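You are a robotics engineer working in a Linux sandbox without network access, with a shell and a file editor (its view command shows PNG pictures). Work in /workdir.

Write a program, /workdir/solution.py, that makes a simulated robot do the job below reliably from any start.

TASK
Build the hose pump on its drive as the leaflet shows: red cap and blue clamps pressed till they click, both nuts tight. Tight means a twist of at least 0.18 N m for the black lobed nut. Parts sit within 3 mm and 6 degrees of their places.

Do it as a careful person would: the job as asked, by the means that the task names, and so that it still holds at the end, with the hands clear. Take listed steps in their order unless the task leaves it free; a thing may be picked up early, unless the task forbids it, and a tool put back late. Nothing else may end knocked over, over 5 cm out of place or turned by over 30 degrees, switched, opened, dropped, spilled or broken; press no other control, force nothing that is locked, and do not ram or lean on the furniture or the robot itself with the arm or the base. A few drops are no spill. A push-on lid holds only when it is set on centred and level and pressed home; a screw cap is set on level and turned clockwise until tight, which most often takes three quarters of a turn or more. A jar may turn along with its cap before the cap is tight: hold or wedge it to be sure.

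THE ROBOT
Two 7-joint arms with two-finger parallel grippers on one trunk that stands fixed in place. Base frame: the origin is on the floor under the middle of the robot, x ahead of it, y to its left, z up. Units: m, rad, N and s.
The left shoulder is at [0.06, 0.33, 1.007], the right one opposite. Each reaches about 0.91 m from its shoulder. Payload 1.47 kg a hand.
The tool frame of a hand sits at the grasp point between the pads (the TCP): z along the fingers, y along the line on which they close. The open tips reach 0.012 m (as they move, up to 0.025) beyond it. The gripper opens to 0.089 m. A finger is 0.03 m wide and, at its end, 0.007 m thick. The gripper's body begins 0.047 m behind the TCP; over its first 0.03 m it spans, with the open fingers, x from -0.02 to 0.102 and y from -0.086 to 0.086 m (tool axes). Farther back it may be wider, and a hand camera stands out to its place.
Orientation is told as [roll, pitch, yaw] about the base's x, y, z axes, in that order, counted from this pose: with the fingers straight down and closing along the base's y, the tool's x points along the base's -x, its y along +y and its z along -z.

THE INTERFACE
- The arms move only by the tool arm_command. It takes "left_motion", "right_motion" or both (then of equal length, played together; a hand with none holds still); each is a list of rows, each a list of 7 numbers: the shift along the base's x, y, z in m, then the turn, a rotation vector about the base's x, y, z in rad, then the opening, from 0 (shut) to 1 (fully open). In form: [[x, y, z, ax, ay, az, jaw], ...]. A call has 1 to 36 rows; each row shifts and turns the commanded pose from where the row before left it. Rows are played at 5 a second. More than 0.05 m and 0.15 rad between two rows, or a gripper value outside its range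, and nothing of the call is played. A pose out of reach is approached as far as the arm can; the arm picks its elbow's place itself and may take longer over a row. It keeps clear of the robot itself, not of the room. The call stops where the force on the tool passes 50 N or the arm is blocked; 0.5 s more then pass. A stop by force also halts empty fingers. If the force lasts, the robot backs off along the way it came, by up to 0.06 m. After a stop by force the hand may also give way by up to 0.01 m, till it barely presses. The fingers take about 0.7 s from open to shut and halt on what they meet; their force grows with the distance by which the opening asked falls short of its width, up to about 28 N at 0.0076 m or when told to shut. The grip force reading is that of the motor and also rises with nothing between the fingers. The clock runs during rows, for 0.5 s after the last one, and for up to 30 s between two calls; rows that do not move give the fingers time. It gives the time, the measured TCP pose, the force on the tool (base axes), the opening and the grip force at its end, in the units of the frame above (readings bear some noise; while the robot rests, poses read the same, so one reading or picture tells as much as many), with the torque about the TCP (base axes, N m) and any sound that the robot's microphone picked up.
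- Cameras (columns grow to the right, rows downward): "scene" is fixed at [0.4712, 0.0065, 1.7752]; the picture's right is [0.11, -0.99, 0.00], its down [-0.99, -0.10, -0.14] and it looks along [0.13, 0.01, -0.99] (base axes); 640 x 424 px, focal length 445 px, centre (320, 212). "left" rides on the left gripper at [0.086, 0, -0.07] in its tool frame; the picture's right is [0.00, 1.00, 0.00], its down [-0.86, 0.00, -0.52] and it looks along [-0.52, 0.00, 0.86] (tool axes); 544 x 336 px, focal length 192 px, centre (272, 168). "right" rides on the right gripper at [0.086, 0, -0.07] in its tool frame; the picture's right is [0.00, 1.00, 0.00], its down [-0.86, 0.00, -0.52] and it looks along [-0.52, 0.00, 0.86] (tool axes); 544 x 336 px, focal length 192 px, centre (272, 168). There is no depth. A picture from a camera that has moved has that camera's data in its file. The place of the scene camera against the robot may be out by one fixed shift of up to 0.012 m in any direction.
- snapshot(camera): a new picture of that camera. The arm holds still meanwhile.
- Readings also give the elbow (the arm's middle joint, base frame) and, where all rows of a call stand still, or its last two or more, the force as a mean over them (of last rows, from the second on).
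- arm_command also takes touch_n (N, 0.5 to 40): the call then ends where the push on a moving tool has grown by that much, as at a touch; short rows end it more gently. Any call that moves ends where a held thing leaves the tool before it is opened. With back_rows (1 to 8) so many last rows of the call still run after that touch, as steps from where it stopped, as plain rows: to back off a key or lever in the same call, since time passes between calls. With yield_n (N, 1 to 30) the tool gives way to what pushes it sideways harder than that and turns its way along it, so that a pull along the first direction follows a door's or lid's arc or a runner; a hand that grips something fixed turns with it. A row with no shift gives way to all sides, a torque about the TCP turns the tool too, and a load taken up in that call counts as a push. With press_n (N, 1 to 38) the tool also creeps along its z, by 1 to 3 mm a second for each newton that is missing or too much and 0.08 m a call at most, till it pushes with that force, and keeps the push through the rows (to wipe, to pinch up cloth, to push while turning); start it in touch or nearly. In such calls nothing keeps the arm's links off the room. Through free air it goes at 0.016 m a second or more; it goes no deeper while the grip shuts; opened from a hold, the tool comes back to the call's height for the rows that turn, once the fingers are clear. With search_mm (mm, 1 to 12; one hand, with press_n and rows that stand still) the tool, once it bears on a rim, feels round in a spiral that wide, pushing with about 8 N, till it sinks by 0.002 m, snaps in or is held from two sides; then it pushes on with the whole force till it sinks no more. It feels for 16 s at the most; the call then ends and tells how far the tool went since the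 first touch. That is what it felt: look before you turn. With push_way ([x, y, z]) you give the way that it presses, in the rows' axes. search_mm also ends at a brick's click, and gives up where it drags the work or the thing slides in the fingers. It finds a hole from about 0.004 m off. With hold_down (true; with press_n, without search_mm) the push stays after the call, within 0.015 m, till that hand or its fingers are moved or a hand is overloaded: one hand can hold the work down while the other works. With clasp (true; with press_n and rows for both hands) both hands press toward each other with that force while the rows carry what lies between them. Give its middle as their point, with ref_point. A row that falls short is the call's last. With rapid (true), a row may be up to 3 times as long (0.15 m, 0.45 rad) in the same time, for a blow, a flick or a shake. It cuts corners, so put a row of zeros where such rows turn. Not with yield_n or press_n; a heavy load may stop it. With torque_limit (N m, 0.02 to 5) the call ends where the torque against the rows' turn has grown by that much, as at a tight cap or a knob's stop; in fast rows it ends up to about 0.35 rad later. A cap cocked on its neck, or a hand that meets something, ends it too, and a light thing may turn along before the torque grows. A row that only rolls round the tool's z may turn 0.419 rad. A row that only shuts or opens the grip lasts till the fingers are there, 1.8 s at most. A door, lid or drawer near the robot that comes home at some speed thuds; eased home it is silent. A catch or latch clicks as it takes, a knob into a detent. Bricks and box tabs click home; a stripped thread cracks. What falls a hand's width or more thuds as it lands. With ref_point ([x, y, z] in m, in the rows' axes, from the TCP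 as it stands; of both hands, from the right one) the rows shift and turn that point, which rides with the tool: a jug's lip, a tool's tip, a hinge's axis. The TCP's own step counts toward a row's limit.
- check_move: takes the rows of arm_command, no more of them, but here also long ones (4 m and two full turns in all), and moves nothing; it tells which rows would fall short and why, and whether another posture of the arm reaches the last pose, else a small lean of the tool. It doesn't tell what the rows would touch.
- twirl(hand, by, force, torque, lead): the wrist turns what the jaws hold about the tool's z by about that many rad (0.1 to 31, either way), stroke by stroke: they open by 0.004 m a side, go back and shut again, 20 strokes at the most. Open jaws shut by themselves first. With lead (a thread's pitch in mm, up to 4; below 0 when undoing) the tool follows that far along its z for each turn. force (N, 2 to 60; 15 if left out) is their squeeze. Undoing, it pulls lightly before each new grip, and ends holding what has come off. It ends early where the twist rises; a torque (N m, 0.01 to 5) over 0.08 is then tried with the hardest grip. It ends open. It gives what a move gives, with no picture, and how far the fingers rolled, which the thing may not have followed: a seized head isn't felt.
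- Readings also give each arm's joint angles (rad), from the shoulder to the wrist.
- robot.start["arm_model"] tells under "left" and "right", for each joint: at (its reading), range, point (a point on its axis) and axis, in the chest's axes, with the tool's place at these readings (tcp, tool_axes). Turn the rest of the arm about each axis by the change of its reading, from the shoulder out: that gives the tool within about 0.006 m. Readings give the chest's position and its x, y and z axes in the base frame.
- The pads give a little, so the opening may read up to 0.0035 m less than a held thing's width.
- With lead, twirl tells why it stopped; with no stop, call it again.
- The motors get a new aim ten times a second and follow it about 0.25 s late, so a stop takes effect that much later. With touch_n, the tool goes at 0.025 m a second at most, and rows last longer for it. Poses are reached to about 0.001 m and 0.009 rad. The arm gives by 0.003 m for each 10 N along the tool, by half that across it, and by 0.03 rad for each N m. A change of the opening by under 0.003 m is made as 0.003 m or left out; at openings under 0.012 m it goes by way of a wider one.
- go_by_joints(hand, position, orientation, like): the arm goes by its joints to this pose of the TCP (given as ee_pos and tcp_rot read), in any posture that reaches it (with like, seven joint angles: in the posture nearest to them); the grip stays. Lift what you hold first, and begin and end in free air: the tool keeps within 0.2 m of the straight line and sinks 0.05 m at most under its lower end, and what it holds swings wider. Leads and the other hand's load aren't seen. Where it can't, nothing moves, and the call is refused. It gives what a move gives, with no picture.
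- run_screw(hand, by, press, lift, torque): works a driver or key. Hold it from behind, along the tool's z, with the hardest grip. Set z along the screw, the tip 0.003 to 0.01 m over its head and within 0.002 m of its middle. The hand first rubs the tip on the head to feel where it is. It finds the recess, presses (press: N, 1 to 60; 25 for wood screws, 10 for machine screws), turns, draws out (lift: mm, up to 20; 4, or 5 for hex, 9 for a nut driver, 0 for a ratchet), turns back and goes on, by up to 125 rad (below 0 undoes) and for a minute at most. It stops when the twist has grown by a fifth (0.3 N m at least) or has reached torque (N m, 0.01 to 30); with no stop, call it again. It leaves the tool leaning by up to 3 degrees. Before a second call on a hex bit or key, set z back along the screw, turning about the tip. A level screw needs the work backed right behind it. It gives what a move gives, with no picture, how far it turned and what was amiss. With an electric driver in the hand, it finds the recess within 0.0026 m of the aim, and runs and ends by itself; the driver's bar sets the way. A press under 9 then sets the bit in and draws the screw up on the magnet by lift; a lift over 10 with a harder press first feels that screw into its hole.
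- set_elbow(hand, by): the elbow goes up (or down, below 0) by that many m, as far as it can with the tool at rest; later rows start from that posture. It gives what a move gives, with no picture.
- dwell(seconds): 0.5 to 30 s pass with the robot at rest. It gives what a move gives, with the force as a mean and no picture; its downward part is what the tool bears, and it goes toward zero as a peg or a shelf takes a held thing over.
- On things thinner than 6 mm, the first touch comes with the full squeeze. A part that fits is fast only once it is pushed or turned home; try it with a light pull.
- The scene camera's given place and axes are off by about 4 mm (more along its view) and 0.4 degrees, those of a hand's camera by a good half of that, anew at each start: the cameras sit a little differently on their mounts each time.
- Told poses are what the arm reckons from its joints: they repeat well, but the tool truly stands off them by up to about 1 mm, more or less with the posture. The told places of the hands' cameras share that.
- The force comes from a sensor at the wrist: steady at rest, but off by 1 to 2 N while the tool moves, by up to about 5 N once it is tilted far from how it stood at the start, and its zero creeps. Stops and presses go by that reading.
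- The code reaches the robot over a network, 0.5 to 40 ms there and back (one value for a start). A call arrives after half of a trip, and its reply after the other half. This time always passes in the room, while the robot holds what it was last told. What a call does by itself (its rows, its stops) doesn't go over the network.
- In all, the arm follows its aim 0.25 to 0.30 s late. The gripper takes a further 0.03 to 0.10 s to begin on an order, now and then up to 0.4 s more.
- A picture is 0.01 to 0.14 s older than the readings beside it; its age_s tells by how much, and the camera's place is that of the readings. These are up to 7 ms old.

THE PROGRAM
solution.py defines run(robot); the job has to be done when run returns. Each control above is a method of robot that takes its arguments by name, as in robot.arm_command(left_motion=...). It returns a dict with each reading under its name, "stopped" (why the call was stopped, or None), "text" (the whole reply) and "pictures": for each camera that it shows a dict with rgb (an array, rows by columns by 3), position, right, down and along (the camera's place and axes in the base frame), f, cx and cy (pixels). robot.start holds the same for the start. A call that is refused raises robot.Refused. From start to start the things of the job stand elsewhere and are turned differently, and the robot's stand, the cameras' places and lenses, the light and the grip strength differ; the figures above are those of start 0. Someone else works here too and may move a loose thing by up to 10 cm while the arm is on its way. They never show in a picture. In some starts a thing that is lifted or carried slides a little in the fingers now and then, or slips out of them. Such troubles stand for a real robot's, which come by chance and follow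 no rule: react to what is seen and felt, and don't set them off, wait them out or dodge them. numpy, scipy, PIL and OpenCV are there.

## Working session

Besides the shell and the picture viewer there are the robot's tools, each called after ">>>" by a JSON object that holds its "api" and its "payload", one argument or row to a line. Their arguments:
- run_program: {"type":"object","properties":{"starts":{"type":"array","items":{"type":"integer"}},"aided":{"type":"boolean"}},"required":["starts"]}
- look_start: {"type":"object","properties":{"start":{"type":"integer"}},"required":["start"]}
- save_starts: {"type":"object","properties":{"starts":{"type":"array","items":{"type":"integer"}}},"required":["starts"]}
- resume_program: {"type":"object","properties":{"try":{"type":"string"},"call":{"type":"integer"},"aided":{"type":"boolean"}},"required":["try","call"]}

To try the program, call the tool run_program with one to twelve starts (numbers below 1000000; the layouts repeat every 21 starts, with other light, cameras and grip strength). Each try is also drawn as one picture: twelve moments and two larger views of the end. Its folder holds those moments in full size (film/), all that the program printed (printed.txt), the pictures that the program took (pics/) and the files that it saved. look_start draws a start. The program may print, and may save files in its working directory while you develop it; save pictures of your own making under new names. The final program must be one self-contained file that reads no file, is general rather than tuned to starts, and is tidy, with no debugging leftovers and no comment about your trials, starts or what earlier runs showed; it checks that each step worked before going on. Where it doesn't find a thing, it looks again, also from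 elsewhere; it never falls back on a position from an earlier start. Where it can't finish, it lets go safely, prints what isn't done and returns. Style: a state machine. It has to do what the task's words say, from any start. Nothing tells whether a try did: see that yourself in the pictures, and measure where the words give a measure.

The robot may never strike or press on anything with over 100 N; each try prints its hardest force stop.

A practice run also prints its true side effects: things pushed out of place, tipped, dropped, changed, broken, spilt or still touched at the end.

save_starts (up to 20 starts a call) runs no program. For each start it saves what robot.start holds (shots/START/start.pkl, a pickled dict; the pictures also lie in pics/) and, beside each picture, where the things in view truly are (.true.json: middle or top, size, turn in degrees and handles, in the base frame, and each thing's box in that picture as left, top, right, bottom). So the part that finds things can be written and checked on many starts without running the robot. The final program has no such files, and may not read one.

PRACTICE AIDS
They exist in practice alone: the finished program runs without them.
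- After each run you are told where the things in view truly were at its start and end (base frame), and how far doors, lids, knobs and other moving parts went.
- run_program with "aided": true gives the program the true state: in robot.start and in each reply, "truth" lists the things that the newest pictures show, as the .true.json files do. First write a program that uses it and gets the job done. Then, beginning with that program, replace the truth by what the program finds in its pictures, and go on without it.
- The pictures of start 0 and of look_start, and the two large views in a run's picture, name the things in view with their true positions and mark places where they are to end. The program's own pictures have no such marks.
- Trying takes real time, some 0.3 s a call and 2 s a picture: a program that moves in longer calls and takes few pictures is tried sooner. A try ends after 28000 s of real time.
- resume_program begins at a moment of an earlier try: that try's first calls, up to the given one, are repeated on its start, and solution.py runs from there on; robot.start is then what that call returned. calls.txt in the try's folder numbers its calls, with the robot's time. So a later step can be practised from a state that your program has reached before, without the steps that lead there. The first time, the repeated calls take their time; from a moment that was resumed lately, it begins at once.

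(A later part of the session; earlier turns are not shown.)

```bash
cd /workdir; cat src/c_models.py src/d_fit.py
```

```text
# ---------------------------------------------------------------- the things of the job (sizes in mm)

class Pinch:
    """Two opposite faces of a part: their distance, the line across them and the point between them."""

    def __init__(self, width, axis, centre, flat=True):
        self.width, self.axis, self.centre, self.flat = width * MM, np.array(axis), np.array(centre) * MM, flat


def all_round(width, step, first=0, z=0):
    return [Pinch(width, heading(angle * DEG), (0, 0, z), flat=False) for angle in np.arange(first, 180, step)]


class Kind:
    """A sort of thing.

    prisms: its solid, the main face first.
    tint: its range of each of a view's tints.
    period: the turn about its z after which it looks the same, 0 if it is round.
    pinches, tips: where it can be gripped, and how high over its underside the fingertips then stay.
    up: which of its axes points up once it is built in.
    """

    def __init__(self, name, count, prisms, tint, period, pinches=(), tips=0, up=UP):
        self.name, self.count, self.prisms, self.period = name, count, prisms, period
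        self.tint = np.array(tint, np.float32).T
        self.pinches, self.tips, self.up = pinches, tips * MM, up

    @cached_property
    def hull(self):
        return np.vstack([prism.hull for prism in self.prisms])

    @cached_property
    def middle(self):
        return (self.hull.min(0) + self.hull.max(0)) / 2

    @cached_property
    def radius(self):
        return length((self.hull - self.middle)[:, :2]).max()

    def resting(self, R, xy):
        """The pose in which it rests on the bench turned by R, with its middle over xy."""
        return Pose(R, at_height(xy - (R @ self.middle)[:2], BENCH_Z - (self.hull @ R[2]).min()))


ANY = (-9, 9)
BLACK = [(-9, -0.38), (-0.03, 0.06), (-0.09, 0.04)]
DECK = 58
STUDS = [(63.3, 0), (-63.3, 0)]
SOCKETS = [(30.1, -56.2), (-30.1, -56.2)]
PINS = arc(0, 0, 29.1, 45, 315, 4)

DRIVE = Kind("drive", 1,
             [Prism(box(159.4, 131.4, 0, -4), DECK - 5, DECK), Prism(box(154, 126, 0, -4), 0, DECK - 5, foot=False),
              Prism(circle(11.1), DECK, DECK + 1.5, foot=False), Prism(box(7.8, 7.8), DECK + 1.5, 83.8, foot=False),
              Prism(circle(3.4), 83.8, 112.5, foot=False)]
             + [Prism(circle(2.8, *xy), DECK, 109.5, foot=False) for xy in STUDS]
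             + [Prism(box(32.8, 20.7, *xy), DECK, DECK + 8.4, [box(25.2, 13.1, *xy)]) for xy in SOCKETS],
             [(-0.2, 9), (-0.03, 0.04), (-0.09, 0.02)], FULL, all_round(8, 90), tips=DECK + 6)
ROTOR = Kind("rotor", 1,
             [Prism(circle(36.1), 0, 5), Prism(circle(8.8), 5, 26.2, [box(8.6, 8.6)])]
             + [Prism(circle(2.6, *xy), 5, 33.2, foot=False) for xy in PINS],
             BLACK, QUARTER, all_round(18, 90) + all_round(63.4, 90, first=45), tips=9)
ROLLER = Kind("roller", 4, [Prism(circle(9.75), 0, 19.3, [circle(3.3)])],
              [ANY, (0.18, 0.7), (0.16, 9)], 0, all_round(19.7, 15, z=10), tips=5)
PLATE = Kind("plate", 1,
             [Prism(circle(35.8), 0, 4, [circle(3.6, *xy) for xy in PINS]), Prism(circle(11), 4, 16, [circle(3.7)])],
             [(-0.28, 9), (-0.03, 0.05), (-0.08, 0.035)], QUARTER, all_round(22, 45), tips=6.5)
CAP = Kind("cap", 1, [Prism(circle(8.3), 0, 13)], [ANY, (0.25, 9), (-0.05, 0.11)], 0, all_round(16.6, 15, z=7), tips=2.5)
CLAMP = Kind("clamp", 2,
             [Prism(mirrored([(11.9, -16.3), (11.9, 16.3), (6, 16.3), (3.7, 11.3), (4.3, 5.2), (3.1, 2.3), (1, 1.3)]),
                    0.2, 11.8)],
             [ANY, (-9, -0.1), (-9, -0.25)], FULL,
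             [Pinch(24, X, (0, 0, 6)), Pinch(33, Y, (0, 0, 6)), Pinch(12, UP, (0, 0, 6))], tips=14, up=Y)
TRACK = Kind("track", 1,
             [Prism(np.vstack([mirrored(np.vstack([[(43.3, -40), (55.2, -40)], arc(63.4, 0, 10.7, -140, 140, 28),
                                                   arc(0, 0, 55.1, 8, 88, 22)])), arc(0, 0, 43.3, 180, 0, 46)]),
                    0, 35.4, [circle(3.6, *xy) for xy in STUDS])],
             [(0, 9), (0, 0.1), (0.035, 0.16)], FULL,
             [Pinch(12, X, (49.2, -30, 0)), Pinch(12, X, (-49.2, -30, 0))]
             + [Pinch(14, heading(angle * DEG), 48 * heading(angle * DEG)) for angle in (40, 65, 90, 115, 140)], tips=20)
COVER = Kind("cover", 1,
             [Prism(mirrored(np.vstack([[(55.4, -39.7)], arc(63.3, 0, 11, -26, 45, 7), arc(0, 0, 55.1, 45, 88, 12)])),
                    0, 5, [circle(3.5, *xy) for xy in STUDS]),
              Prism(circle(17), 5, 28), Prism(box(70.4, 11.6, 0, -30.8), 5, 5.1)],
             [(-0.7, -0.12), (-0.18, -0.055), (-0.14, -0.01)], FULL, all_round(34.5, 15), tips=9)
NUT = Kind("nut", 2,
           [Prism(arc(0, 0, 11.8 + 0.8 * np.cos(np.arange(72) * 30 * DEG), 0, 355, 72), 5.5, 16.3, [circle(2.6)]),
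            Prism(circle(7), 0, 5.5)],
           BLACK, 60 * DEG, all_round(26, 15, z=11), tips=4)
LEAFLET = Kind("leaflet", 1, [Prism([(0, 0), (200, 0), (138, 283)], -210, 210)],
               [(-0.15, 9), (0, 0.25), (-0.05, 0.15)], FULL, up=Y)
BENCH = Kind("bench", 1, [], [(-0.6, 0.35), (-0.06, 0.06), (-0.06, 0.06)], 0)
PARTS = (COVER, TRACK, ROTOR, PLATE, CLAMP, ROLLER, CAP, NUT)
Y_UP = Pose(turn(X * QUARTER))


class Thing:
    """One thing of some kind at a pose, how well it was seen, and the grips that failed on it there."""

    def __init__(self, kind, pose, score=1.0):
        self.kind, self.pose, self.score = kind, pose, score
        self.failed = []

    @property
    def middle(self):
        return self.pose(self.kind.middle)

    @property
    def hull(self):
        return self.pose(self.kind.hull)

    @property
    def solid(self):
        return self.kind.prisms, self.pose

    @property
    def upright(self):
        return self.pose.R[2] @ self.kind.up > 0.9


# ---------------------------------------------------------------- fitting shapes to pictures

def lookup(image, uv):
    """Bilinear reading of an image at (rows, columns, 2) places."""
    return cv2.remap(image, uv.astype(np.float32), None, cv2.INTER_LINEAR, borderMode=cv2.BORDER_REPLICATE)


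class View:
    """A picture, the place of its camera, and the solids that ride along and hide things in it."""

    def __init__(self, picture, told, mount=Pose(), screens=()):
        self.picture, self.rgb = picture, np.asarray(picture["rgb"])
        self.f = picture["f"]
        self.centre = np.array([picture["cx"], picture["cy"]]) - 0.5
        self.told, self.mount, self.screens = told, mount, list(screens)

    @property
    def pose(self):
        return self.told @ self.mount

    @cached_property
    def slopes(self):
        image = cv2.GaussianBlur(self.rgb.astype(np.float32), (0, 0), 0.6)
        return cv2.Scharr(image, -1, 1, 0) / 32, cv2.Scharr(image, -1, 0, 1) / 32

    @cached_property
    def grain(self):
        return max(0.8, float(np.median(length(self.slopes[0]))))

    @cached_property
    def tints(self):
        """Lightness, red over green, and green over blue of each pixel, against the bench."""
        patch = at_height(Chart((0.55, -0.4), (0.8, 0.6), 0.01).xy.reshape(-1, 2), BENCH_Z)
        uv = self.project(patch[self.shows(patch)])
        bench = np.median(lookup(self.rgb, uv[None])[0] if len(uv) > 30 else self.rgb.reshape(-1, 3), 0)
        ratios = np.log((cv2.GaussianBlur(self.rgb.astype(np.float32), (0, 0), 0.6) + 8) / (bench + 8))
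        return (ratios @ np.array([[1 / 3, 1 / 3, 1 / 3], [1, -1, 0], [0, 1, -1]]).T).astype(np.float32)

    def likeness(self, kind, uv):
        """From 0 to 1, how much these places have the kind's colour."""
        tints, (low, high) = lookup(self.tints, uv), kind.tint
        beyond = np.maximum(np.maximum(low - tints, tints - high), 0) / np.float32([0.08, 0.03, 0.03])
        return np.exp(-0.5 * (beyond ** 2).sum(-1))

    def project(self, points):
        local = self.pose.inverse()(points)
        return self.centre + self.f * local[..., :2] / np.maximum(local[..., 2:], 1e-3)

    def pixel(self, point):
        """The size of a pixel at this point of the room."""
        return max(self.pose.inverse()(point)[2], 0.04) / self.f

    def inside(self, uv, margin=3):
        height, width = self.rgb.shape[:2]
        return (uv > margin).all(-1) & (uv < (width - 1 - margin, height - 1 - margin)).all(-1)

    def shows(self, points, solids=()):
        """Which points lie in the picture and behind none of the solids."""
        shown, eye = self.inside(self.project(points)), self.pose.t
        for prisms, pose in [*solids, *self.screens]:
            back = pose.inverse()
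            for prism in prisms:
                shown &= ~prism.blocks(back(points), back(eye))
        return shown

    def colour(self, thing, others=()):
        """How much of the thing's colour is seen where it should be, and what share of it is in view."""
        points = thing.pose(thing.kind.prisms[0].marrow)
        shown = self.shows(points, others)
        if not shown.any():
            return 0.0, 0.0
        return float(self.likeness(thing.kind, self.project(points[shown])[None]).mean()), float(shown.mean())

    def contrast(self, uv, normals, offsets):
        """The picture's slope across and along an edge, at these offsets from it in pixels."""
        spots = uv[:, None] + normals[:, None] * offsets[:, None]
        tangents = outward(normals)[:, None]
        slope_u, slope_v = (sum(lookup(s, spots + k * tangents) for k in (-1, 0, 1)) / 3 for s in self.slopes)
        return (length(slope_u * normals[:, None, :1] + slope_v * normals[:, None, 1:]),
                length(slope_u * tangents[..., :1] + slope_v * tangents[..., 1:]))


class Edges:
    """The edges of a solid that a view should show, as points in the solid's own frame."""

    def __init__(self, view, prisms, pose, others=()):
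        self.view = view
        eye = pose.inverse()(view.pose.t)
        found = [edge for prism in prisms for edge in prism.edges(eye, view.pixel(pose((prism.low + prism.high) / 2)))]
        points, ways, weights = (np.concatenate(column) for column in zip(*found))
        shown = view.shows(pose(points), [(prisms, pose), *others])
        self.points, self.ways, self.weights = points[shown], ways[shown], weights[shown]

    def match(self, pose, spread):
        """The points in the room, their normals in the picture, the offsets to its edges, and their worth."""
        view, world = self.view, pose(self.points)
        uv = view.project(world)
        normals = outward(unit(view.project(pose(self.points + 0.5 * MM * self.ways)) - uv))
        offsets = np.arange(-math.ceil(4 * spread) - 1, math.ceil(4 * spread) + 2) * 0.5
        across, along = view.contrast(uv, normals, offsets)
        before, here, after = across[:, :-2], across[:, 1:-1], across[:, 2:]
        clear = np.maximum(here - along[:, 1:-1] - view.grain, 0)
        worth = clear / (clear + 4 * view.grain) * (here >= before) * (here > after)
        best = np.argmax(worth * np.exp(-0.5 * (offsets[1:-1] / spread) ** 2), 1)
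        before, here, after, worth = (a[np.arange(len(best)), best] for a in (before, here, after, worth))
        vertex = 0.25 * (before - after) / np.minimum(before - 2 * here + after, -1e-6)
        offset = offsets[1:-1][best] + np.clip(vertex, -0.25, 0.25)
        return world, normals, offset, self.weights * worth * np.exp(-0.5 * (offset / spread) ** 2)

    def equations(self, pose, spread):
        """How each offset changes with a shift and turn of the solid and of the camera; offsets; worth."""
        world, normals, offset, worth = self.match(pose, spread)
        camera = self.view.pose
        local = camera.inverse()(world)
        rate = at_height(normals, -(normals * local[:, :2]).sum(1) / local[:, 2]) * self.view.f / local[:, 2:]
        pull = rate @ camera.R.T
        return np.hstack([pull, np.cross(world - pose.t, pull), -rate, -np.cross(local, rate)]), offset, worth


def slack(x, y, z, roll, pitch, yaw):
    """How far a guess may be out, from mm and degrees."""
    return np.array([x * MM, y * MM, z * MM, roll * DEG, pitch * DEG, yaw * DEG]) + 1e-7


FIXED = slack(0, 0, 0, 0, 0, 0)


def fit(views, prisms, guess, free, others=(), spreads=(3, 2, 1.5, 1, 1), axes=np.eye(3), mount_free=FIXED):
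    """The pose near the guess at which the solid's edges agree best with the views, and the share that agree.

    With mount_free, the views' common camera mount is corrected along with it.
    """
    frame = np.eye(12)
    frame[:3, :3] = frame[3:6, 3:6] = axes
    stiffness = np.diag(np.concatenate([free, mount_free]) ** -2)
    pose, mount, moved, support = guess, views[0].mount, np.zeros(12), 0.0
    for index, spread in enumerate(spreads):
        if index % 3 == 0:
            edges = [found for found in (Edges(view, prisms, pose, others) for view in views) if len(found.points)]
            if not edges:
                break
        rates, offsets, worth = (np.concatenate(column) for column in zip(*(e.equations(pose, spread) for e in edges)))
        support = worth.sum() / (sum(found.weights.sum() for found in edges) + 2)
        rates, worth = rates @ frame, worth * 2 / spread ** 2
        step = np.linalg.solve(rates.T @ (rates * worth[:, None]) + stiffness,
                               rates.T @ (worth * offsets) - stiffness @ moved)
        moved += step
        pose = guess.shifted(axes @ moved[:3]).turned(axes @ moved[3:6])
        if mount_free is not FIXED:
            for view in views:
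                view.mount = mount @ Pose(turn(moved[9:]), moved[6:9])
    return pose, support


def best_of(views, prisms, guesses, free, others=()):
    """The fit that agrees best, from several guesses."""
    return max((fit(views, prisms, guess, free, others, (5, 4, 3, 2, 1.5, 1, 1)) for guess in guesses),
               key=lambda tried: tried[1])
```

```bash
cd /workdir; cat src/e_find.py src/f_arm.py
```

```text
# ---------------------------------------------------------------- finding things on the bench

SEEN = 0.38
WORK_LOW, WORK_HIGH = np.array([0.3, -0.6]), np.array([1.0, 0.8])


class Chart:
    """A square grid over a part of the bench; columns run along x and rows along y."""

    def __init__(self, low, high, cell):
        self.low, self.cell = np.array(low), cell
        self.xy = np.stack(np.meshgrid(*(np.arange(a, b, cell) for a, b in zip(low, high))), -1)

    def read(self, image, xy):
        return lookup(image, ((xy - self.low) / self.cell)[None])[0]

    def edge_field(self, view, z):
        """Where the grid at this height lies in the view, and the doubled direction of the edges there."""
        uv = view.project(at_height(self.xy, z))
        image = cv2.GaussianBlur(lookup(view.rgb.astype(np.float32), uv), (0, 0), 0.8)
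        gx, gy = cv2.Scharr(image, -1, 1, 0) / 32, cv2.Scharr(image, -1, 0, 1) / 32
        scale = view.inside(uv) / ((gx * gx + gy * gy).sum(2) + (3 * view.grain) ** 2)
        return uv, np.float32((gx * gx - gy * gy).sum(2) * scale), np.float32((2 * gx * gy).sum(2) * scale)

    def mean_over(self, image, xy, weights):
        """For each cell, the weighted mean of the image over these offsets from it."""
        cells = np.round(xy / self.cell).astype(int)
        half = np.abs(cells).max()
        kernel = np.zeros((2 * half + 1,) * 2, np.float32)
        np.add.at(kernel, (cells[:, 1] + half, cells[:, 0] + half), weights / len(cells))
        return cv2.filter2D(image, -1, kernel, borderType=cv2.BORDER_CONSTANT)


def peaks(view, chart, kind, height, outline, ways, inner, yaws, count):
    """Level poses at which an outline shows at this height, with the kind's colour inside; the likeliest first."""
    uv, straight, slanted = chart.edge_field(view, BENCH_Z + height)
    colour = np.float32(view.likeness(kind, uv) * view.inside(uv))
    best, best_yaw = np.zeros_like(colour), np.zeros_like(colour)
    for yaw in yaws:
        spin = turn(UP * yaw)[:2, :2].T
        doubled = 2 * (np.arctan2(ways[:, 1], ways[:, 0]) + yaw + QUARTER)
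        edges = (chart.mean_over(straight, outline @ spin, np.cos(doubled))
                 + chart.mean_over(slanted, outline @ spin, np.sin(doubled)))
        score = edges * chart.mean_over(colour, inner @ spin, 1.0)
        best_yaw[score > best] = yaw
        best = np.maximum(best, score)
    for _ in range(count):
        peak = np.unravel_index(best.argmax(), best.shape)
        if best[peak] < 0.12:
            return
        yield Pose.level(*chart.xy[peak], BENCH_Z, best_yaw[peak])
        cv2.circle(best, peak[::-1], round(min(1.2 * length(outline).max(), 30 * MM) / chart.cell), 0, -1)


def best_fit(view, kind, guesses, hiders=lambda pose: ()):
    """The thing on the bench, from whichever guess leads to the best agreement of its edges."""
    free = slack(5, 5, 0, 0, 0, 10)
    tries = [fit([view], kind.prisms, guess, free, hiders(guess), (2, 1.5, 1)) for guess in guesses]
    best = max(tries, key=lambda tried: tried[1])[0]
    return Thing(kind, *fit([view], kind.prisms, best, free, hiders(best), (1.5, 1, 1)))


def lines_across(view, kind, span, near, far, count):
    """Straight edges of this length that run across the robot's front with the kind's colour behind them."""
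    line = np.stack([np.zeros(100), np.linspace(-span / 2, span / 2, 100)], 1)
    return peaks(view, Chart((near, -0.5), (far, 0.8), 3 * MM), kind, 0.0, line, np.tile(Y[:2], (100, 1)),
                 line + (0.012, 0), np.arange(-30 * DEG, 30 * DEG, 0.008 / span), count)


def find_front(view):
    """A pose on the bench's front edge, with its x pointing into the bench."""
    return next(lines_across(view, BENCH, 0.9, 0.25, 0.7, 1), None)


def find_leaflet(view):
    """The leaflet, by its foot line and then by its whole outline."""
    guesses = [line @ Pose(t=Y * aside * MM) @ Y_UP
               for line in lines_across(view, LEAFLET, 0.42, 0.65, 1.15, 50) for aside in range(-24, 25, 8)]
    return best_fit(view, LEAFLET, guesses) if guesses else None


def rated(view, thing, others):
    """The thing, with its score lowered where its colour, or the bench round it, is not seen."""
    colour, share = view.colour(thing, others)
    round_it = at_height(thing.middle[:2] + circle(thing.kind.radius + 7 * MM), BENCH_Z)
    round_it = round_it[view.shows(round_it, [thing.solid, *others])]
    setting = view.likeness(BENCH, view.project(round_it)[None]).mean() if len(round_it) else 0
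    thing.score *= colour * min(1, 3 * share) * min(1, 1.3 * setting)
    return thing


def guesses_at(kind, spot):
    """The poses that a thing found at this spot may have."""
    yaws = [0, HALF] if kind.period == FULL else np.arange(0, kind.period + 1e-6, 10 * DEG)
    return [spot.turned(UP * yaw) for yaw in yaws]


def find_things(view, kind, low, high, known, riders=()):
    """The things of one kind that the view shows between two corners of the bench, the surest first.

    riders: solids that stand on such a thing, in its own frame.
    """
    def hiders(pose):
        return [thing.solid for thing in known] + [(prisms, pose @ place) for prisms, place in riders]

    face = kind.prisms[0]
    loops = [loop for prism in kind.prisms if abs(prism.z1 - face.z1) < 10 * MM for loop in prism.loops]
    outlines = [along_outline(loop, 2 * MM) for loop in loops if np.ptp(loop, axis=0).max() > 10 * MM]
    outline, ways = (np.vstack(column) for column in zip(*outlines))
    chart = Chart(low, high, 3 * MM if kind.radius > 30 * MM else 2 * MM)
    steps = math.ceil(FULL * length(outline).max() / (2.5 * chart.cell)) if kind.period == FULL else 1
    spots = peaks(view, chart, kind, face.z1, outline, ways, face.marrow[:, :2],
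                  np.arange(steps) * FULL / steps, 3 * kind.count + 3)
    things = [best_fit(view, kind, guesses_at(kind, spot), hiders) for spot in spots]
    things = [rated(view, thing, hiders(thing.pose)) for thing in things]
    found = []
    for thing in sorted(things, key=lambda thing: -thing.score):
        points = thing.pose(face.marrow)
        behind = points + 0.1 * unit(points - view.pose.t)
        taken = [other.solid for other in (*known, *found) if other.kind is kind]
        if thing.score > SEEN and view.shows(behind, taken).sum() > 0.7 * view.shows(behind).sum():
            found.append(thing)
    return found


# ---------------------------------------------------------------- the arms

class Setback(Exception):
    """Something did not go as planned."""


JAW = 0.089
TRAVEL_Z = 0.885
CARRY_HEIGHT, CARRY_ROOM, CARRY_STEP = 0.02, 0.012, 0.02
UPPER_ARM, FOREARM, WRIST_OFFSET, HAND_LENGTH = 0.2977, 0.3512, 0.076, 0.2468
MAX_STRETCH = 0.641
MAX_TWIST = 2.7
PARK_AZIMUTH = 70 * DEG
PARK_JOINTS = [-PARK_AZIMUTH, -0.26, 0, 2.19, 0, 1.21, 0]
HAND_CAMERA = Pose(Rotation.from_matrix(np.array([[0, 1, 0], [-0.856, 0, -0.517], [-0.517, 0, 0.856]]).T).as_matrix(),
                   (0.086, 0, -0.07))


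def tip_reach(opening):
    """How far the fingertips stand out beyond the TCP; they swing on links."""
    return (math.sqrt(55 ** 2 - (opening / MM / 2 - 9) ** 2) - 30) * MM


@lru_cache(maxsize=None)
def hand_blocks(opening_mm):
    """The hand as blocks (x, y and z ranges in the tool frame): fingers, linkage, palm, body, plug, camera."""
    gap, tip = opening_mm / 2, tip_reach(opening_mm * MM) / MM
    one_side = [((-15.5, 15.5), (gap, gap + 7), (tip - 42, tip)),
                ((-9, 9), (gap + 7, gap + 13), (tip - 42, tip - 14)),
                ((-19, 19), (gap, gap + 19), (-47, tip - 40)),
                ((-12, 12), (gap + 19, gap + 43), (-77, tip - 52))]
    blocks = [block for x, y, z in one_side for block in ((x, y, z), (x, (-y[1], -y[0]), z))]
    return np.array(blocks + [((-22, 22), (-53, 53), (-77, -45)), ((-38, 38), (-58, 58), (-290, -77)),
                              ((-64, -38), (-20, 20), (-130, -88)), ((22, 103), (-22, 22), (-105, -47))])


@lru_cache(maxsize=None)
def hand_screens(opening_mm):
    """The parts of the hand that its own camera sees."""
    return [Prism(box(x[1] - x[0] + 2, y[1] - y[0] + 2, x.mean(), y.mean()), z[0], z[1])
            for x, y, z in hand_blocks(opening_mm)[:-3]]


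def tool_pose(position, facing, tilt=0.0):
    """The fingers down with the camera toward a bearing, then tilted so that the camera rises."""
    x = math.cos(tilt) * heading(facing) + math.sin(tilt) * UP
    y = heading(facing - QUARTER)
    return Pose(np.array([x, y, np.cross(x, y)]).T, position)


def facing_of(tool):
    return bearing(tool.R[:, 1]) + QUARTER


def spun(tool, angle):
    return tool.turned(tool.R[:, 2] * angle)


def eased(count):
    """Shares of a move done after each row; the fastest row covers no more than one part in count."""
    speeds = np.array([0.3, 0.7, *[1.0] * max(count - 2, 0), 0.7, 0.3] if count > 1 else [0.6, 0.4])
    return np.cumsum(speeds) / speeds.sum()


class Arm:
    def __init__(self, robot, name):
        self.robot, self.name = robot, name
        self.side = 1 if name == "left" else -1
        self.shoulder = np.add(robot.start["chest position"], robot.start["arm_model"][name]["point"][0])
        self.mount, self.calibrated = Pose(), False
        self.opening, self.load, self.parked, self.clicked = JAW, None, False, False
        self.note(robot.start)

    # what the arm can reach

    def azimuth(self, tool):
        return bearing(tool.t - self.shoulder)

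    def twist(self, tool):
        return wrap(facing_of(tool) - self.azimuth(tool))

    def posture(self, tool):
        """With the elbow up: the distance from shoulder to wrist, the wrist's bend and roll, wrist and elbow."""
        axis = tool.R[:, 2]
        flange, elbow = tool.t - HAND_LENGTH * axis, self.shoulder
        for _ in range(2):
            side = unit(elbow - flange - axis * (axis @ (elbow - flange)))
            wrist = flange + WRIST_OFFSET * side
            span = length(wrist - self.shoulder)
            way = (wrist - self.shoulder) / span
            along = min((span ** 2 + UPPER_ARM ** 2 - FOREARM ** 2) / (2 * span), UPPER_ARM)
            elbow = self.shoulder + along * way + math.sqrt(UPPER_ARM ** 2 - along ** 2) * unit(UP - way * way[2])
        bend = math.atan2((elbow - wrist) @ side, (wrist - elbow) @ axis)
        return span, bend, math.atan2(side @ tool.R[:, 1], -side @ tool.R[:, 0]), wrist, elbow

    def reaches(self, tool, strain=0):
        """Whether the arm gets there; with a strain of 1 it may use up the margin that plans leave."""
        span, bend, roll, _, _ = self.posture(tool)
        return (span < MAX_STRETCH + strain * 4 * MM and bend > 0.45 - strain * 0.05
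                and max(abs(roll), abs(self.twist(tool))) < MAX_TWIST + strain * 0.08)

    def pulled_in(self, tool):
        for _ in range(4):
            tool = tool.shifted(-heading(self.azimuth(tool)) * max(0, self.posture(tool)[0] - MAX_STRETCH + 2 * MM))
        return tool

    def room(self, tool, opening, points):
        """The least distance from hand and forearm to these points."""
        if not len(points):
            return math.inf
        blocks = hand_blocks(round(opening / MM)) * MM
        local = tool.inverse()(points)
        local = local[(np.abs(local[:, :2]) < 0.13).all(1), None]
        gaps = length(np.maximum(np.maximum(blocks[:, :, 0] - local, local - blocks[:, :, 1]), 0))
        _, _, _, wrist, elbow = self.posture(tool)
        forearm = [point for point in np.linspace(wrist, elbow, 6) if point[2] < 0.98]
        return min([gaps.min(initial=0.03)] + [length(points - point).min() - 0.06 for point in forearm])

    @staticmethod
    def clears_bench(tool, opening):
        blocks = hand_blocks(round(opening / MM)) * MM
        lowest = tool.t[2] + (blocks * tool.R[2, :, None]).min(2).sum(1) - BENCH_Z
        return lowest[:2].min() > 0.5 * MM and lowest[2:].min() > 6 * MM

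    def height_over(self, tool, points):
        """The TCP's height at which the hand and its load, turned as in this pose, pass over the points."""
        load = self.load.held(self.load.kind.hull)
        blocks = np.vstack([hand_blocks(round(self.width / MM)) * MM, [np.stack([load.min(0), load.max(0)], 1)]])
        local, up = tool.inverse()(points)[:, None], np.where(np.abs(tool.R[2]) < 1e-9, 1e-9, tool.R[2])
        a, b = (local - blocks[:, :, 0] + CARRY_ROOM) / up, (local - blocks[:, :, 1] - CARRY_ROOM) / up
        enter, leave = np.minimum(a, b).max(2), np.maximum(a, b).min(2)
        return tool.t[2] + leave[enter < leave].max(initial=BENCH_Z + CARRY_HEIGHT - tool(load)[:, 2].min())

    # moving

    def note(self, reply):
        """Keeps the readings of a reply."""
        def read(name):
            return reply[f"{self.name}_{name}"]
        self.pose = Pose(Rotation.from_euler("xyz", read("tcp_rot")).as_matrix() @ np.diag([-1, 1, -1]), read("ee_pos"))
        self.width, self.joints = read("width"), np.array(read("joint angles"))
        self.clicked |= any(sound in str(reply.get("heard")) for sound in ("snap", "click"))
        return reply

    def play(self, rows, **options):
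        """Plays rows of shift and turn. Tells whether a stop that was asked for ended them."""
        self.parked = False
        rows = [[*map(float, row), float(self.opening / JAW)] for row in rows]
        for first in range(0, len(rows), 36):
            reply = self.note(self.robot.arm_command(**{f"{self.name}_motion": rows[first:first + 36]}, **options))
            if self.load and self.width < self.load.width - 5 * MM:
                self.load = None
                raise Setback("the part slipped out of the fingers")
            if reply["stopped"] and options:
                return True
            if reply["stopped"] or "out of reach" in reply["text"]:
                raise Setback(f"the {self.name} arm was stopped: {reply['stopped'] or 'out of reach'}")
        return False

    def between(self, start, goal, step):
        """Poses along a straight line, turning the way that keeps the wrist within its range."""
        swing = self.twist(goal) + self.azimuth(goal) - self.twist(start) - self.azimuth(start)
        rest = start.turn_to(goal.turned(-UP * swing))
        count = math.ceil(max(length(goal.t - start.t) / step, (abs(swing) + length(rest)) / 0.14))
        return [start.turned(rest * share).turned(UP * swing * share).shifted((goal.t - start.t) * share)
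                for share in eased(count)]

    def follow(self, poses):
        self.play([np.append(b.t - a.t, a.turn_to(b)) for a, b in zip(poses, poses[1:])] + [np.zeros(6)])

    def move(self, *goals, step=0.045):
        poses = [self.pose]
        for goal in goals:
            if goal is goals[-1] or length(goal.t - poses[-1].t) > 5 * MM or length(poses[-1].turn_to(goal)) > 0.05:
                poses += self.between(poses[-1], goal, step)
        self.follow(poses)

    def spin(self, angle):
        """Rolls about the tool's own axis."""
        shares = np.diff(eased(math.ceil(abs(angle) / 0.4)), prepend=0)
        self.play([np.append(np.zeros(3), self.pose.R[:, 2] * angle * share) for share in shares] + [np.zeros(6)])

    def lower(self, legs, touch):
        """Goes straight down in legs of (distance, step). Tells whether a touch ended it."""
        rows = []
        for distance, step in legs:
            count = math.ceil(distance / step)
            rows += [np.append(-UP * distance / count, np.zeros(3)) for _ in range(count)]
        return bool(rows) and self.play(rows, touch_n=touch)

    def overhead(self, tool):
        """The same pose at a height where the hand and its load pass over everything."""
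        lowest = tool.t[2] - 0.03
        if self.load:
            lowest = min(lowest, self.load.in_hand(tool).hull[:, 2].min())
        return self.pulled_in(tool.shifted(UP * max(0, TRAVEL_Z - lowest)))

    def travel(self, goal):
        """Up, across with the fingers down, and down to the goal."""
        def ways_up(tool):
            raised = self.overhead(tool)
            return [raised, self.overhead(tool_pose(raised.t, facing_of(tool)))]
        self.move(*ways_up(self.pose), *ways_up(goal)[::-1], goal)

    def carry(self, goal, points):
        """Takes the load to the goal no higher than what stands between asks for, so that it cannot fall far."""
        line = [self.pose] + self.between(self.pose, goal, CARRY_STEP)
        needs, rows = np.array([self.height_over(pose, points) for pose in line]), np.arange(len(line))
        needs[[0, -1]] = np.maximum(needs[[0, -1]], (self.pose.t[2], goal.t[2]))
        heights = (needs - CARRY_STEP * np.maximum(np.abs(rows[:, None] - rows) - 1, 0)).max(1)
        line = [Pose(pose.R, at_height(pose.t[:2], z)) for pose, z in zip(line, heights)]
        if all(self.reaches(pose, strain=1) for pose in line):
            self.follow([self.pose, *self.between(self.pose, line[0], CARRY_STEP), *line[1:],
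                         *self.between(line[-1], goal, CARRY_STEP)])
        else:
            self.travel(goal)

    def twirl(self, by, torque):
        """Screws on what is between the fingers, or undoes it. Tells how far they rolled, and why they stopped."""
        reply = self.note(self.robot.twirl(hand=self.name, by=float(np.clip(by, -31, 31)), force=15, torque=torque,
                                           lead=math.copysign(1.0, by)))
        self.opening = self.width
        return abs(reply["fingers rolled"]), reply["stopped"]

    def set_jaws(self, opening):
        self.opening = min(opening, JAW)
        self.play([np.zeros(6)] * 2)

    def release(self, extra):
        self.load = None
        self.set_jaws(self.width + extra)

    def take_again(self, grip):
        self.load = grip
        self.set_jaws(0)

    def park(self):
        """Goes to the robot's side, out of the cameras' way, and takes the posture with the elbow up."""
        if self.parked:
            return
        azimuth = self.side * PARK_AZIMUTH
        goal = tool_pose(self.shoulder + 0.4 * heading(azimuth), azimuth)
        if self.pose.t[2] < 0.99:
            self.travel(goal)
        if np.abs(self.joints - PARK_JOINTS).max() > 0.35:
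            self.note(self.robot.go_by_joints(hand=self.name, position=goal.t.tolist(),
                                              orientation=[0, 0, wrap(azimuth + HALF)], like=PARK_JOINTS))
        self.parked = True

    def look(self):
        picture = self.robot.snapshot(camera=self.name)["pictures"][self.name]
        screens = [(hand_screens(round(self.width / MM)), self.pose)]
        if self.load:
            screens.append(self.load.in_hand(self.pose).solid)
        return View(picture, self.pose @ HAND_CAMERA, self.mount, screens)

    def own_view(self, view):
        """The same picture in the tool's frame, to see what the fingers hold."""
        return View(view.picture, HAND_CAMERA, self.mount, [(view.screens[0][0], Pose())])
```

```bash
cd /workdir; cat src/g_plan.py
```

```text
# ---------------------------------------------------------------- the leaflet's steps, and how to grip for them

class Step:
    """One part and its seat, on the drive or on the rotor.

    entry: how far over its seat the part first meets what guides it.
    turns: in how many ways, turned about the upright, it fits there.
    """

    def __init__(self, kind, xy, z, entry, turns, on_rotor=False):
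        self.kind, self.entry, self.on_rotor = kind, entry * MM, on_rotor
        lie = Y_UP @ Pose(t=(0, 16.5 * MM, -6 * MM)) if kind is CLAMP else Pose()
        self.seats = [Pose.level(*np.multiply(xy, MM), z * MM, k * FULL / turns) @ lie for k in range(turns)]


STEPS = [Step(ROTOR, (0, 0), DECK + 2, 52.5, 4),
         *(Step(ROLLER, xy, 5, 28, 24, on_rotor=True) for xy in PINS),
         Step(PLATE, (0, 0), 26, 27, 4, on_rotor=True),
         Step(CAP, (0, 0), 103, 9.5, 24),
         *(Step(CLAMP, xy, DECK, 9, 2) for xy in SOCKETS),
         Step(TRACK, (0, 0), DECK, 51.5, 1),
         Step(COVER, (0, 0), DECK + 36, 15.5, 1),
         *(Step(NUT, xy, DECK + 41, 10.5, 24) for xy in STUDS)]
PUMP = np.vstack([DRIVE.hull] + [(STEPS[0].seats[0] if step.on_rotor else Pose())(step.seats[0](step.kind.hull))
                                 for step in STEPS])
GAP_TO_TAKE, GAP_TO_LEAVE = 16 * MM, 5 * MM
HOVER = 0.05
TILTS = [0, 10, 20, 30, 38, 45]
RINGS = [(0.38, 0.68), (0.68, 0.78), (0.78, 1.2)]


def first(options):
    return next(filter(None, options), None)


def best_first(rated_options):
    return [option for _, option in sorted(rated_options, key=lambda pair: -pair[0])]


class Grip:
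    """A way for one arm to hold a thing: the tool's pose for it, and the thing's pose in the tool's frame."""

    def __init__(self, arm, thing, pinch, facing, tilt):
        self.arm, self.kind, self.pinch, self.width = arm, thing.kind, pinch, pinch.width
        self.facing, self.tilt = facing, tilt
        hull, centre = thing.hull, thing.pose(pinch.centre)
        corner = math.copysign(15 * MM, -tilt)
        ahead = corner * max(0.0, 1 - abs(tilt) / (45 * DEG))
        if tilt > 50 * DEG:
            foot = ((hull - centre) @ heading(facing)).max()
            ahead = foot - max(30 * MM * math.cos(tilt) + 3 * MM, 1.25 * foot)
        floor = hull[:, 2].min() + (thing.kind.tips if thing.upright else 1.5 * MM)
        tool = tool_pose(at_height((centre + ahead * heading(facing))[:2], floor), facing, tilt)
        self.tool = tool @ Pose(t=(-corner, 0, -tip_reach(pinch.width)))
        self.held = self.tool.inverse() @ thing.pose

    def renewed(self, thing):
        """The same grip on the thing as it is now known to lie."""
        across = bearing(thing.pose.R @ self.pinch.axis)
        return Grip(self.arm, thing, self.pinch, self.facing + wrap(across + QUARTER - self.facing, HALF), self.tilt)

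    def resembles(self, other):
        return other.arm is self.arm and length(self.tool.turn_to(other.tool)) < 8 * DEG

    def shut_on(self, thing, tool):
        """Notes where the thing lies in the hand once the fingers have pushed it to their middle."""
        held = tool.inverse() @ thing.pose
        centre, across = held(self.pinch.centre), held.R @ self.pinch.axis
        if self.pinch.flat:
            held = held.turned(np.cross(across, Y) * np.sign(across[1]), centre)
        self.held = held.shifted(-Y * centre[1])

    def in_hand(self, tool):
        return Thing(self.kind, tool @ self.held)

    def tool_at(self, pose):
        """The tool's pose when the held thing has this pose."""
        return pose @ self.held.inverse()


class Plan:
    """To take a thing with a grip and bring it to a pose: on the bench, or as the seat of a step."""

    def __init__(self, thing, grip, goal, seat=None):
        self.thing, self.grip, self.goal, self.seat = thing, grip, goal, seat


class Bench:
    """What is known to stand where, and what the arms can do about it."""

    def __init__(self, left, right):
        self.left, self.arms = left, (left, right)
        self.front = self.leaflet = self.drive = None
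        self.loose, self.built, self.doubted = [], {}, []

    def assembly(self):
        """The drive and the parts on it; these are kept relative to the drive."""
        return [self.drive] + [Thing(step.kind, self.drive.pose @ pose) for step, pose in self.built.items()]

    def things(self, without=None):
        things = [self.leaflet, *(self.assembly() if self.drive else ()), *self.loose]
        return [thing for thing in things if thing is not None and thing is not without]

    def solids(self, without=None):
        return [thing.solid for thing in self.things(without)]

    def points(self, without=None):
        return np.vstack([np.zeros((0, 3))] + [thing.hull for thing in self.things(without)])

    def seat(self, step, index=0):
        return self.drive.pose @ (self.built[STEPS[0]] if step.on_rotor else Pose()) @ step.seats[index]

    def missing(self, *kinds):
        return sum(kind.count for kind in kinds) - sum(thing.kind in kinds for thing in self.things())

    def find_setting(self, view):
        self.front, self.leaflet = find_front(view) or self.front, find_leaflet(view) or self.leaflet

    def follow_drive(self, view, distance):
        """Whether the view shows the drive, where it was or up to some distance from there."""
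        low, high = WORK_LOW, WORK_HIGH
        if self.drive:
            pose, support = fit([view], *self.drive.solid, slack(10, 10, 1, 0, 0, 4), self.solids(without=self.drive),
                                (10, 6, 4, 3, 2, 1.5, 1))
            if support > 0.4:
                self.drive.pose = Pose.level(*pose.t[:2], BENCH_Z, pose.yaw)
                return True
            low, high = np.maximum(low, pose.t[:2] - distance), np.minimum(high, pose.t[:2] + distance)
        found = find_things(view, DRIVE, low, high, [self.leaflet] if self.leaflet else [],
                            [(step.kind.prisms, pose) for step, pose in self.built.items()])
        if found:
            self.drive = self.drive or found[0]
            self.drive.pose = found[0].pose
        return bool(found)

    def observe(self, view, low, high, doubted=()):
        """Brings up to date what lies loose between two corners of the bench."""
        for thing in [thing for thing in self.loose if (low < thing.middle[:2]).all() and (thing.middle[:2] < high).all()]:
            others = self.solids(without=thing)
            if view.colour(thing, others)[1] > 0.8:
                seen = Thing(thing.kind, *fit([view], *thing.solid, slack(6, 6, 0, 0, 0, 10), others, (5, 3, 2, 1.5, 1, 1)))
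                if seen.score * (0.7 + view.colour(seen, others)[0]) > SEEN:
                    thing.pose = seen.pose
                elif view.colour(thing, others)[0] < 0.5 or thing.kind is PLATE:
                    self.loose.remove(thing)
        for kind in PARTS:
            if self.missing(kind):
                found = [thing for thing in find_things(view, kind, low, high, self.things())
                         if all(length(thing.middle - spot) > 0.02 for spot in doubted)]
                self.loose += found[:self.missing(kind)]

    def ease(self, arm, tool, opening, points, need, rise=HOVER):
        """How comfortable a pose is for an arm, in mm of room less penalties; None if it will not do."""
        if not (arm.reaches(tool) and arm.reaches(tool.shifted(UP * rise)) and arm.clears_bench(tool, opening)):
            return None
        room = arm.room(tool, opening, points)
        if room < need:
            return None
        span, _, roll, _, _ = arm.posture(tool)
        return min(room, 15 * MM) / MM - 0.4 * roll ** 2 - max(0, span - 0.62) / (4 * MM)

    def rated_grips(self, thing, arms, tilts, points, need):
        """The grips with which the thing can be taken where it lies, each with how comfortable it is."""
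        pinches = [pinch for pinch in thing.kind.pinches if abs(thing.pose.R[2] @ pinch.axis) < 0.12]
        for tilt, arm, pinch, side in product(tilts, arms, pinches, (-1, 1)):
            grip = Grip(arm, thing, pinch, bearing(thing.pose.R @ pinch.axis) + side * QUARTER, tilt * DEG)
            ease = self.ease(arm, grip.tool, pinch.width + GAP_TO_TAKE, points, need)
            if ease is not None and arm.room(grip.tool, pinch.width + GAP_TO_TAKE, thing.hull) > 1 * MM:
                yield ease - 0.12 * abs(tilt) - 20 * sum(map(grip.resembles, thing.failed)), grip

    def grips(self, thing, arms, tilts, points=None):
        """The grips with which the thing can be taken among the others, the most comfortable first."""
        points = self.points(without=thing) if points is None else points
        return best_first(self.rated_grips(thing, arms, tilts, points, 4 * MM))

    def hemmed_in(self, thing, drive, need):
        """Whether the pump, once it is built at this pose, would keep both hands from the thing."""
        return not any(self.rated_grips(thing, self.arms, TILTS, drive(PUMP), need))

    def building(self, thing, step):
        """A plan that takes the thing straight to its seat, if the left arm can do that."""
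        points = self.points(without=thing)
        for grip in self.grips(thing, [self.left], [0]) if thing.upright else ():
            options = []
            for index in range(len(step.seats)):
                tool = grip.tool_at(self.seat(step, index))
                ease = self.ease(self.left, tool, grip.width + GAP_TO_LEAVE, points, 0.8 * MM, step.entry + 0.01)
                if ease is not None:
                    options.append((ease, index))
            if options:
                index = max(options)[1]
                return Plan(thing, grip, self.seat(step, index), index)
        return None

    def spots(self, thing, arm, reach, ring, taken):
        """Places for the thing within this arm's reach and a ring round the left shoulder, the roomiest first."""
        xy = Chart((0.3, -0.35), (0.85, 0.6), 0.01).xy.reshape(-1, 2)
        far, radius = length(xy - self.left.shoulder[:2]), thing.kind.radius
        room, inland = taken.query(xy)[0], self.front.inverse()(at_height(xy, 0.0))[:, 0]
        usable = ((np.minimum(room, inland) > 0.65 * radius + 0.015) & (far > ring[0]) & (far < ring[1])
                  & (length(xy - arm.shoulder[:2]) < reach))
        worth = np.minimum(room - radius, 1.5 * (inland - radius)).clip(max=0.07) - 0.03 * length(xy - thing.middle[:2])
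        for _ in range(8):
            if not usable.any():
                return
            best = xy[usable][worth[usable].argmax()]
            usable &= length(xy - best) > 0.04
            yield best

    def placings(self, thing, grip, ring, stand_up=False, keep_free=()):
        """Plans that set the thing down with this grip, as it lay or stood up."""
        points, arm, tilt = self.points(without=thing), grip.arm, grip.tilt - QUARTER * stand_up
        if stand_up and not grip.in_hand(tool_pose(grip.tool.t, 0, tilt)).upright:
            return
        taken = cKDTree(np.vstack([points, *self.doubted, *keep_free])[:, :2])
        for xy in self.spots(thing, arm, 0.7 + 0.2 * max(tilt, 0), ring, taken):
            options = []
            for facing in np.arange(0, FULL, 30 * DEG):
                goal = thing.kind.resting(tool_pose(grip.tool.t, facing, tilt).R @ grip.held.R, xy)
                ease = self.ease(arm, grip.tool_at(goal), grip.width + GAP_TO_TAKE, points, 8 * MM)
                hull = goal(thing.kind.hull)
                if ease is not None and min(taken.query(hull[:, :2])[0].min(), self.front.inverse()(hull)[:, 0].min()) > 0.014:
                    options.append((ease, Plan(thing, grip, goal)))
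            yield from best_first(options)

    def moves(self, thing, stand_up=False, keep_free=()):
        """Plans that take the thing to another place on the bench."""
        tried = Counter()
        for ring, grip in product(RINGS, self.grips(thing, self.arms, [60, 52] if stand_up else TILTS)):
            tried[ring, grip.arm, grip.tilt] += 1
            if tried[ring, grip.arm, grip.tilt] < 4:
                yield from self.placings(thing, grip, ring, stand_up, keep_free)

    def route(self, thing, step, depth):
        """The first of at most so many moves, after which the thing can be built in."""
        if depth == 0:
            return self.building(thing, step)
        for stand_up in [False] if thing.upright or depth > 1 else [True]:
            for plan in islice(self.moves(thing, stand_up), 60):
                pose, thing.pose = thing.pose, plan.goal
                follows = self.route(thing, step, depth - 1)
                thing.pose = pose
                if follows:
                    return plan
        return None

    def plan_for(self, step):
        """What to do next for this step."""
        if not self.within_reach(self.drive.pose, 0.69):
            return self.sliding()
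        hemmed = [thing for thing in self.loose if not self.built and self.hemmed_in(thing, self.drive.pose, 6 * MM)]
        things = sorted((thing for thing in self.loose if thing.kind is step.kind),
                        key=lambda thing: (not thing.upright, length(thing.middle - self.left.shoulder)))
        return first(chain((first(self.moves(thing)) or self.freeing(thing) for thing in hemmed),
                           (self.route(thing, step, depth) for depth in range(3) for thing in things),
                           map(self.freeing, things)))

    def freeing(self, thing):
        """A plan that moves what keeps the hands from a thing: a part beside it, or the drive while it is bare."""
        fixed = np.vstack([other.hull for other in self.things() if other not in self.loose])
        for grip in self.grips(thing, self.arms, TILTS, fixed)[:10]:
            in_way = [other for other in self.loose if other is not thing
                      and grip.arm.room(grip.tool, grip.width + GAP_TO_TAKE, other.hull) < 4 * MM]
            plan = self.clearing(in_way, [np.linspace(grip.tool.t, grip.tool(-0.15 * UP), 6)])
            if plan:
                return plan
        if not self.built and self.hemmed_in(thing, self.drive.pose, 6 * MM):
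            return self.sliding(away_from=thing)
        return None

    def clearing(self, things, keep_free):
        """A plan that moves one of these things away, if all of them can be moved."""
        plans = [first(self.moves(thing, keep_free=keep_free)) for thing in things]
        return plans[0] if plans and all(plans) else None

    def within_reach(self, drive, limit):
        """Whether the left arm, fingers down, gets over the studs, the sockets and the track's legs."""
        spots = drive(at_height(np.array(STUDS + SOCKETS + [(49, -30), (-49, -30)]) * MM, 0.0))
        return length((spots - self.left.shoulder)[:, :2]).max() < limit

    def sliding(self, away_from=None):
        """A plan that slides the drive within reach and off a thing with the least ado, or first clears its way."""
        drive, options = self.drive.pose, []
        for xy in Chart((-0.24, -0.16), (0.01, 0.17), 0.01).xy.reshape(-1, 2):
            shift = at_height(xy, 0.0)
            if not self.within_reach(drive.shifted(shift), 0.675):
                continue
            corners = at_height(DRIVE.prisms[0].loops[0], 0.0)
            if self.front.inverse()(drive(corners) + shift)[:, 0].min() < 0.015:
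                continue
            lane = cv2.convexHull(np.float32(np.vstack([drive(corners), drive(corners) + shift])[:, :2]))
            in_way = [thing for thing in self.loose if self.near(lane, thing, shift)]
            options.append((-length(shift) - 0.04 * len(in_way), (shift, in_way)))
        options = ((shift, in_way) for shift, in_way in best_first(options)
                   if not (away_from and self.hemmed_in(away_from, drive.shifted(shift), 8 * MM)))
        grip = first(self.grips(self.drive, [self.left], TILTS))
        plans = (self.clearing(in_way, [self.drive.hull + shift * share for share in (0.33, 0.67, 1)]) if in_way
                 else Plan(self.drive, grip, drive.shifted(shift)) for shift, in_way in islice(options, 40))
        return grip and first(plans)

    def near(self, lane, thing, shift):
        """Whether a thing lies in the drive's lane, or would end too close to the drive to be taken."""
        gap = -cv2.pointPolygonTest(lane, tuple(map(float, thing.middle[:2])), True) - thing.kind.radius
        closer = length(thing.middle - self.drive.middle - shift) < length(thing.middle - self.drive.middle)
        return gap < (0.015 if closer else 0.004)
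```

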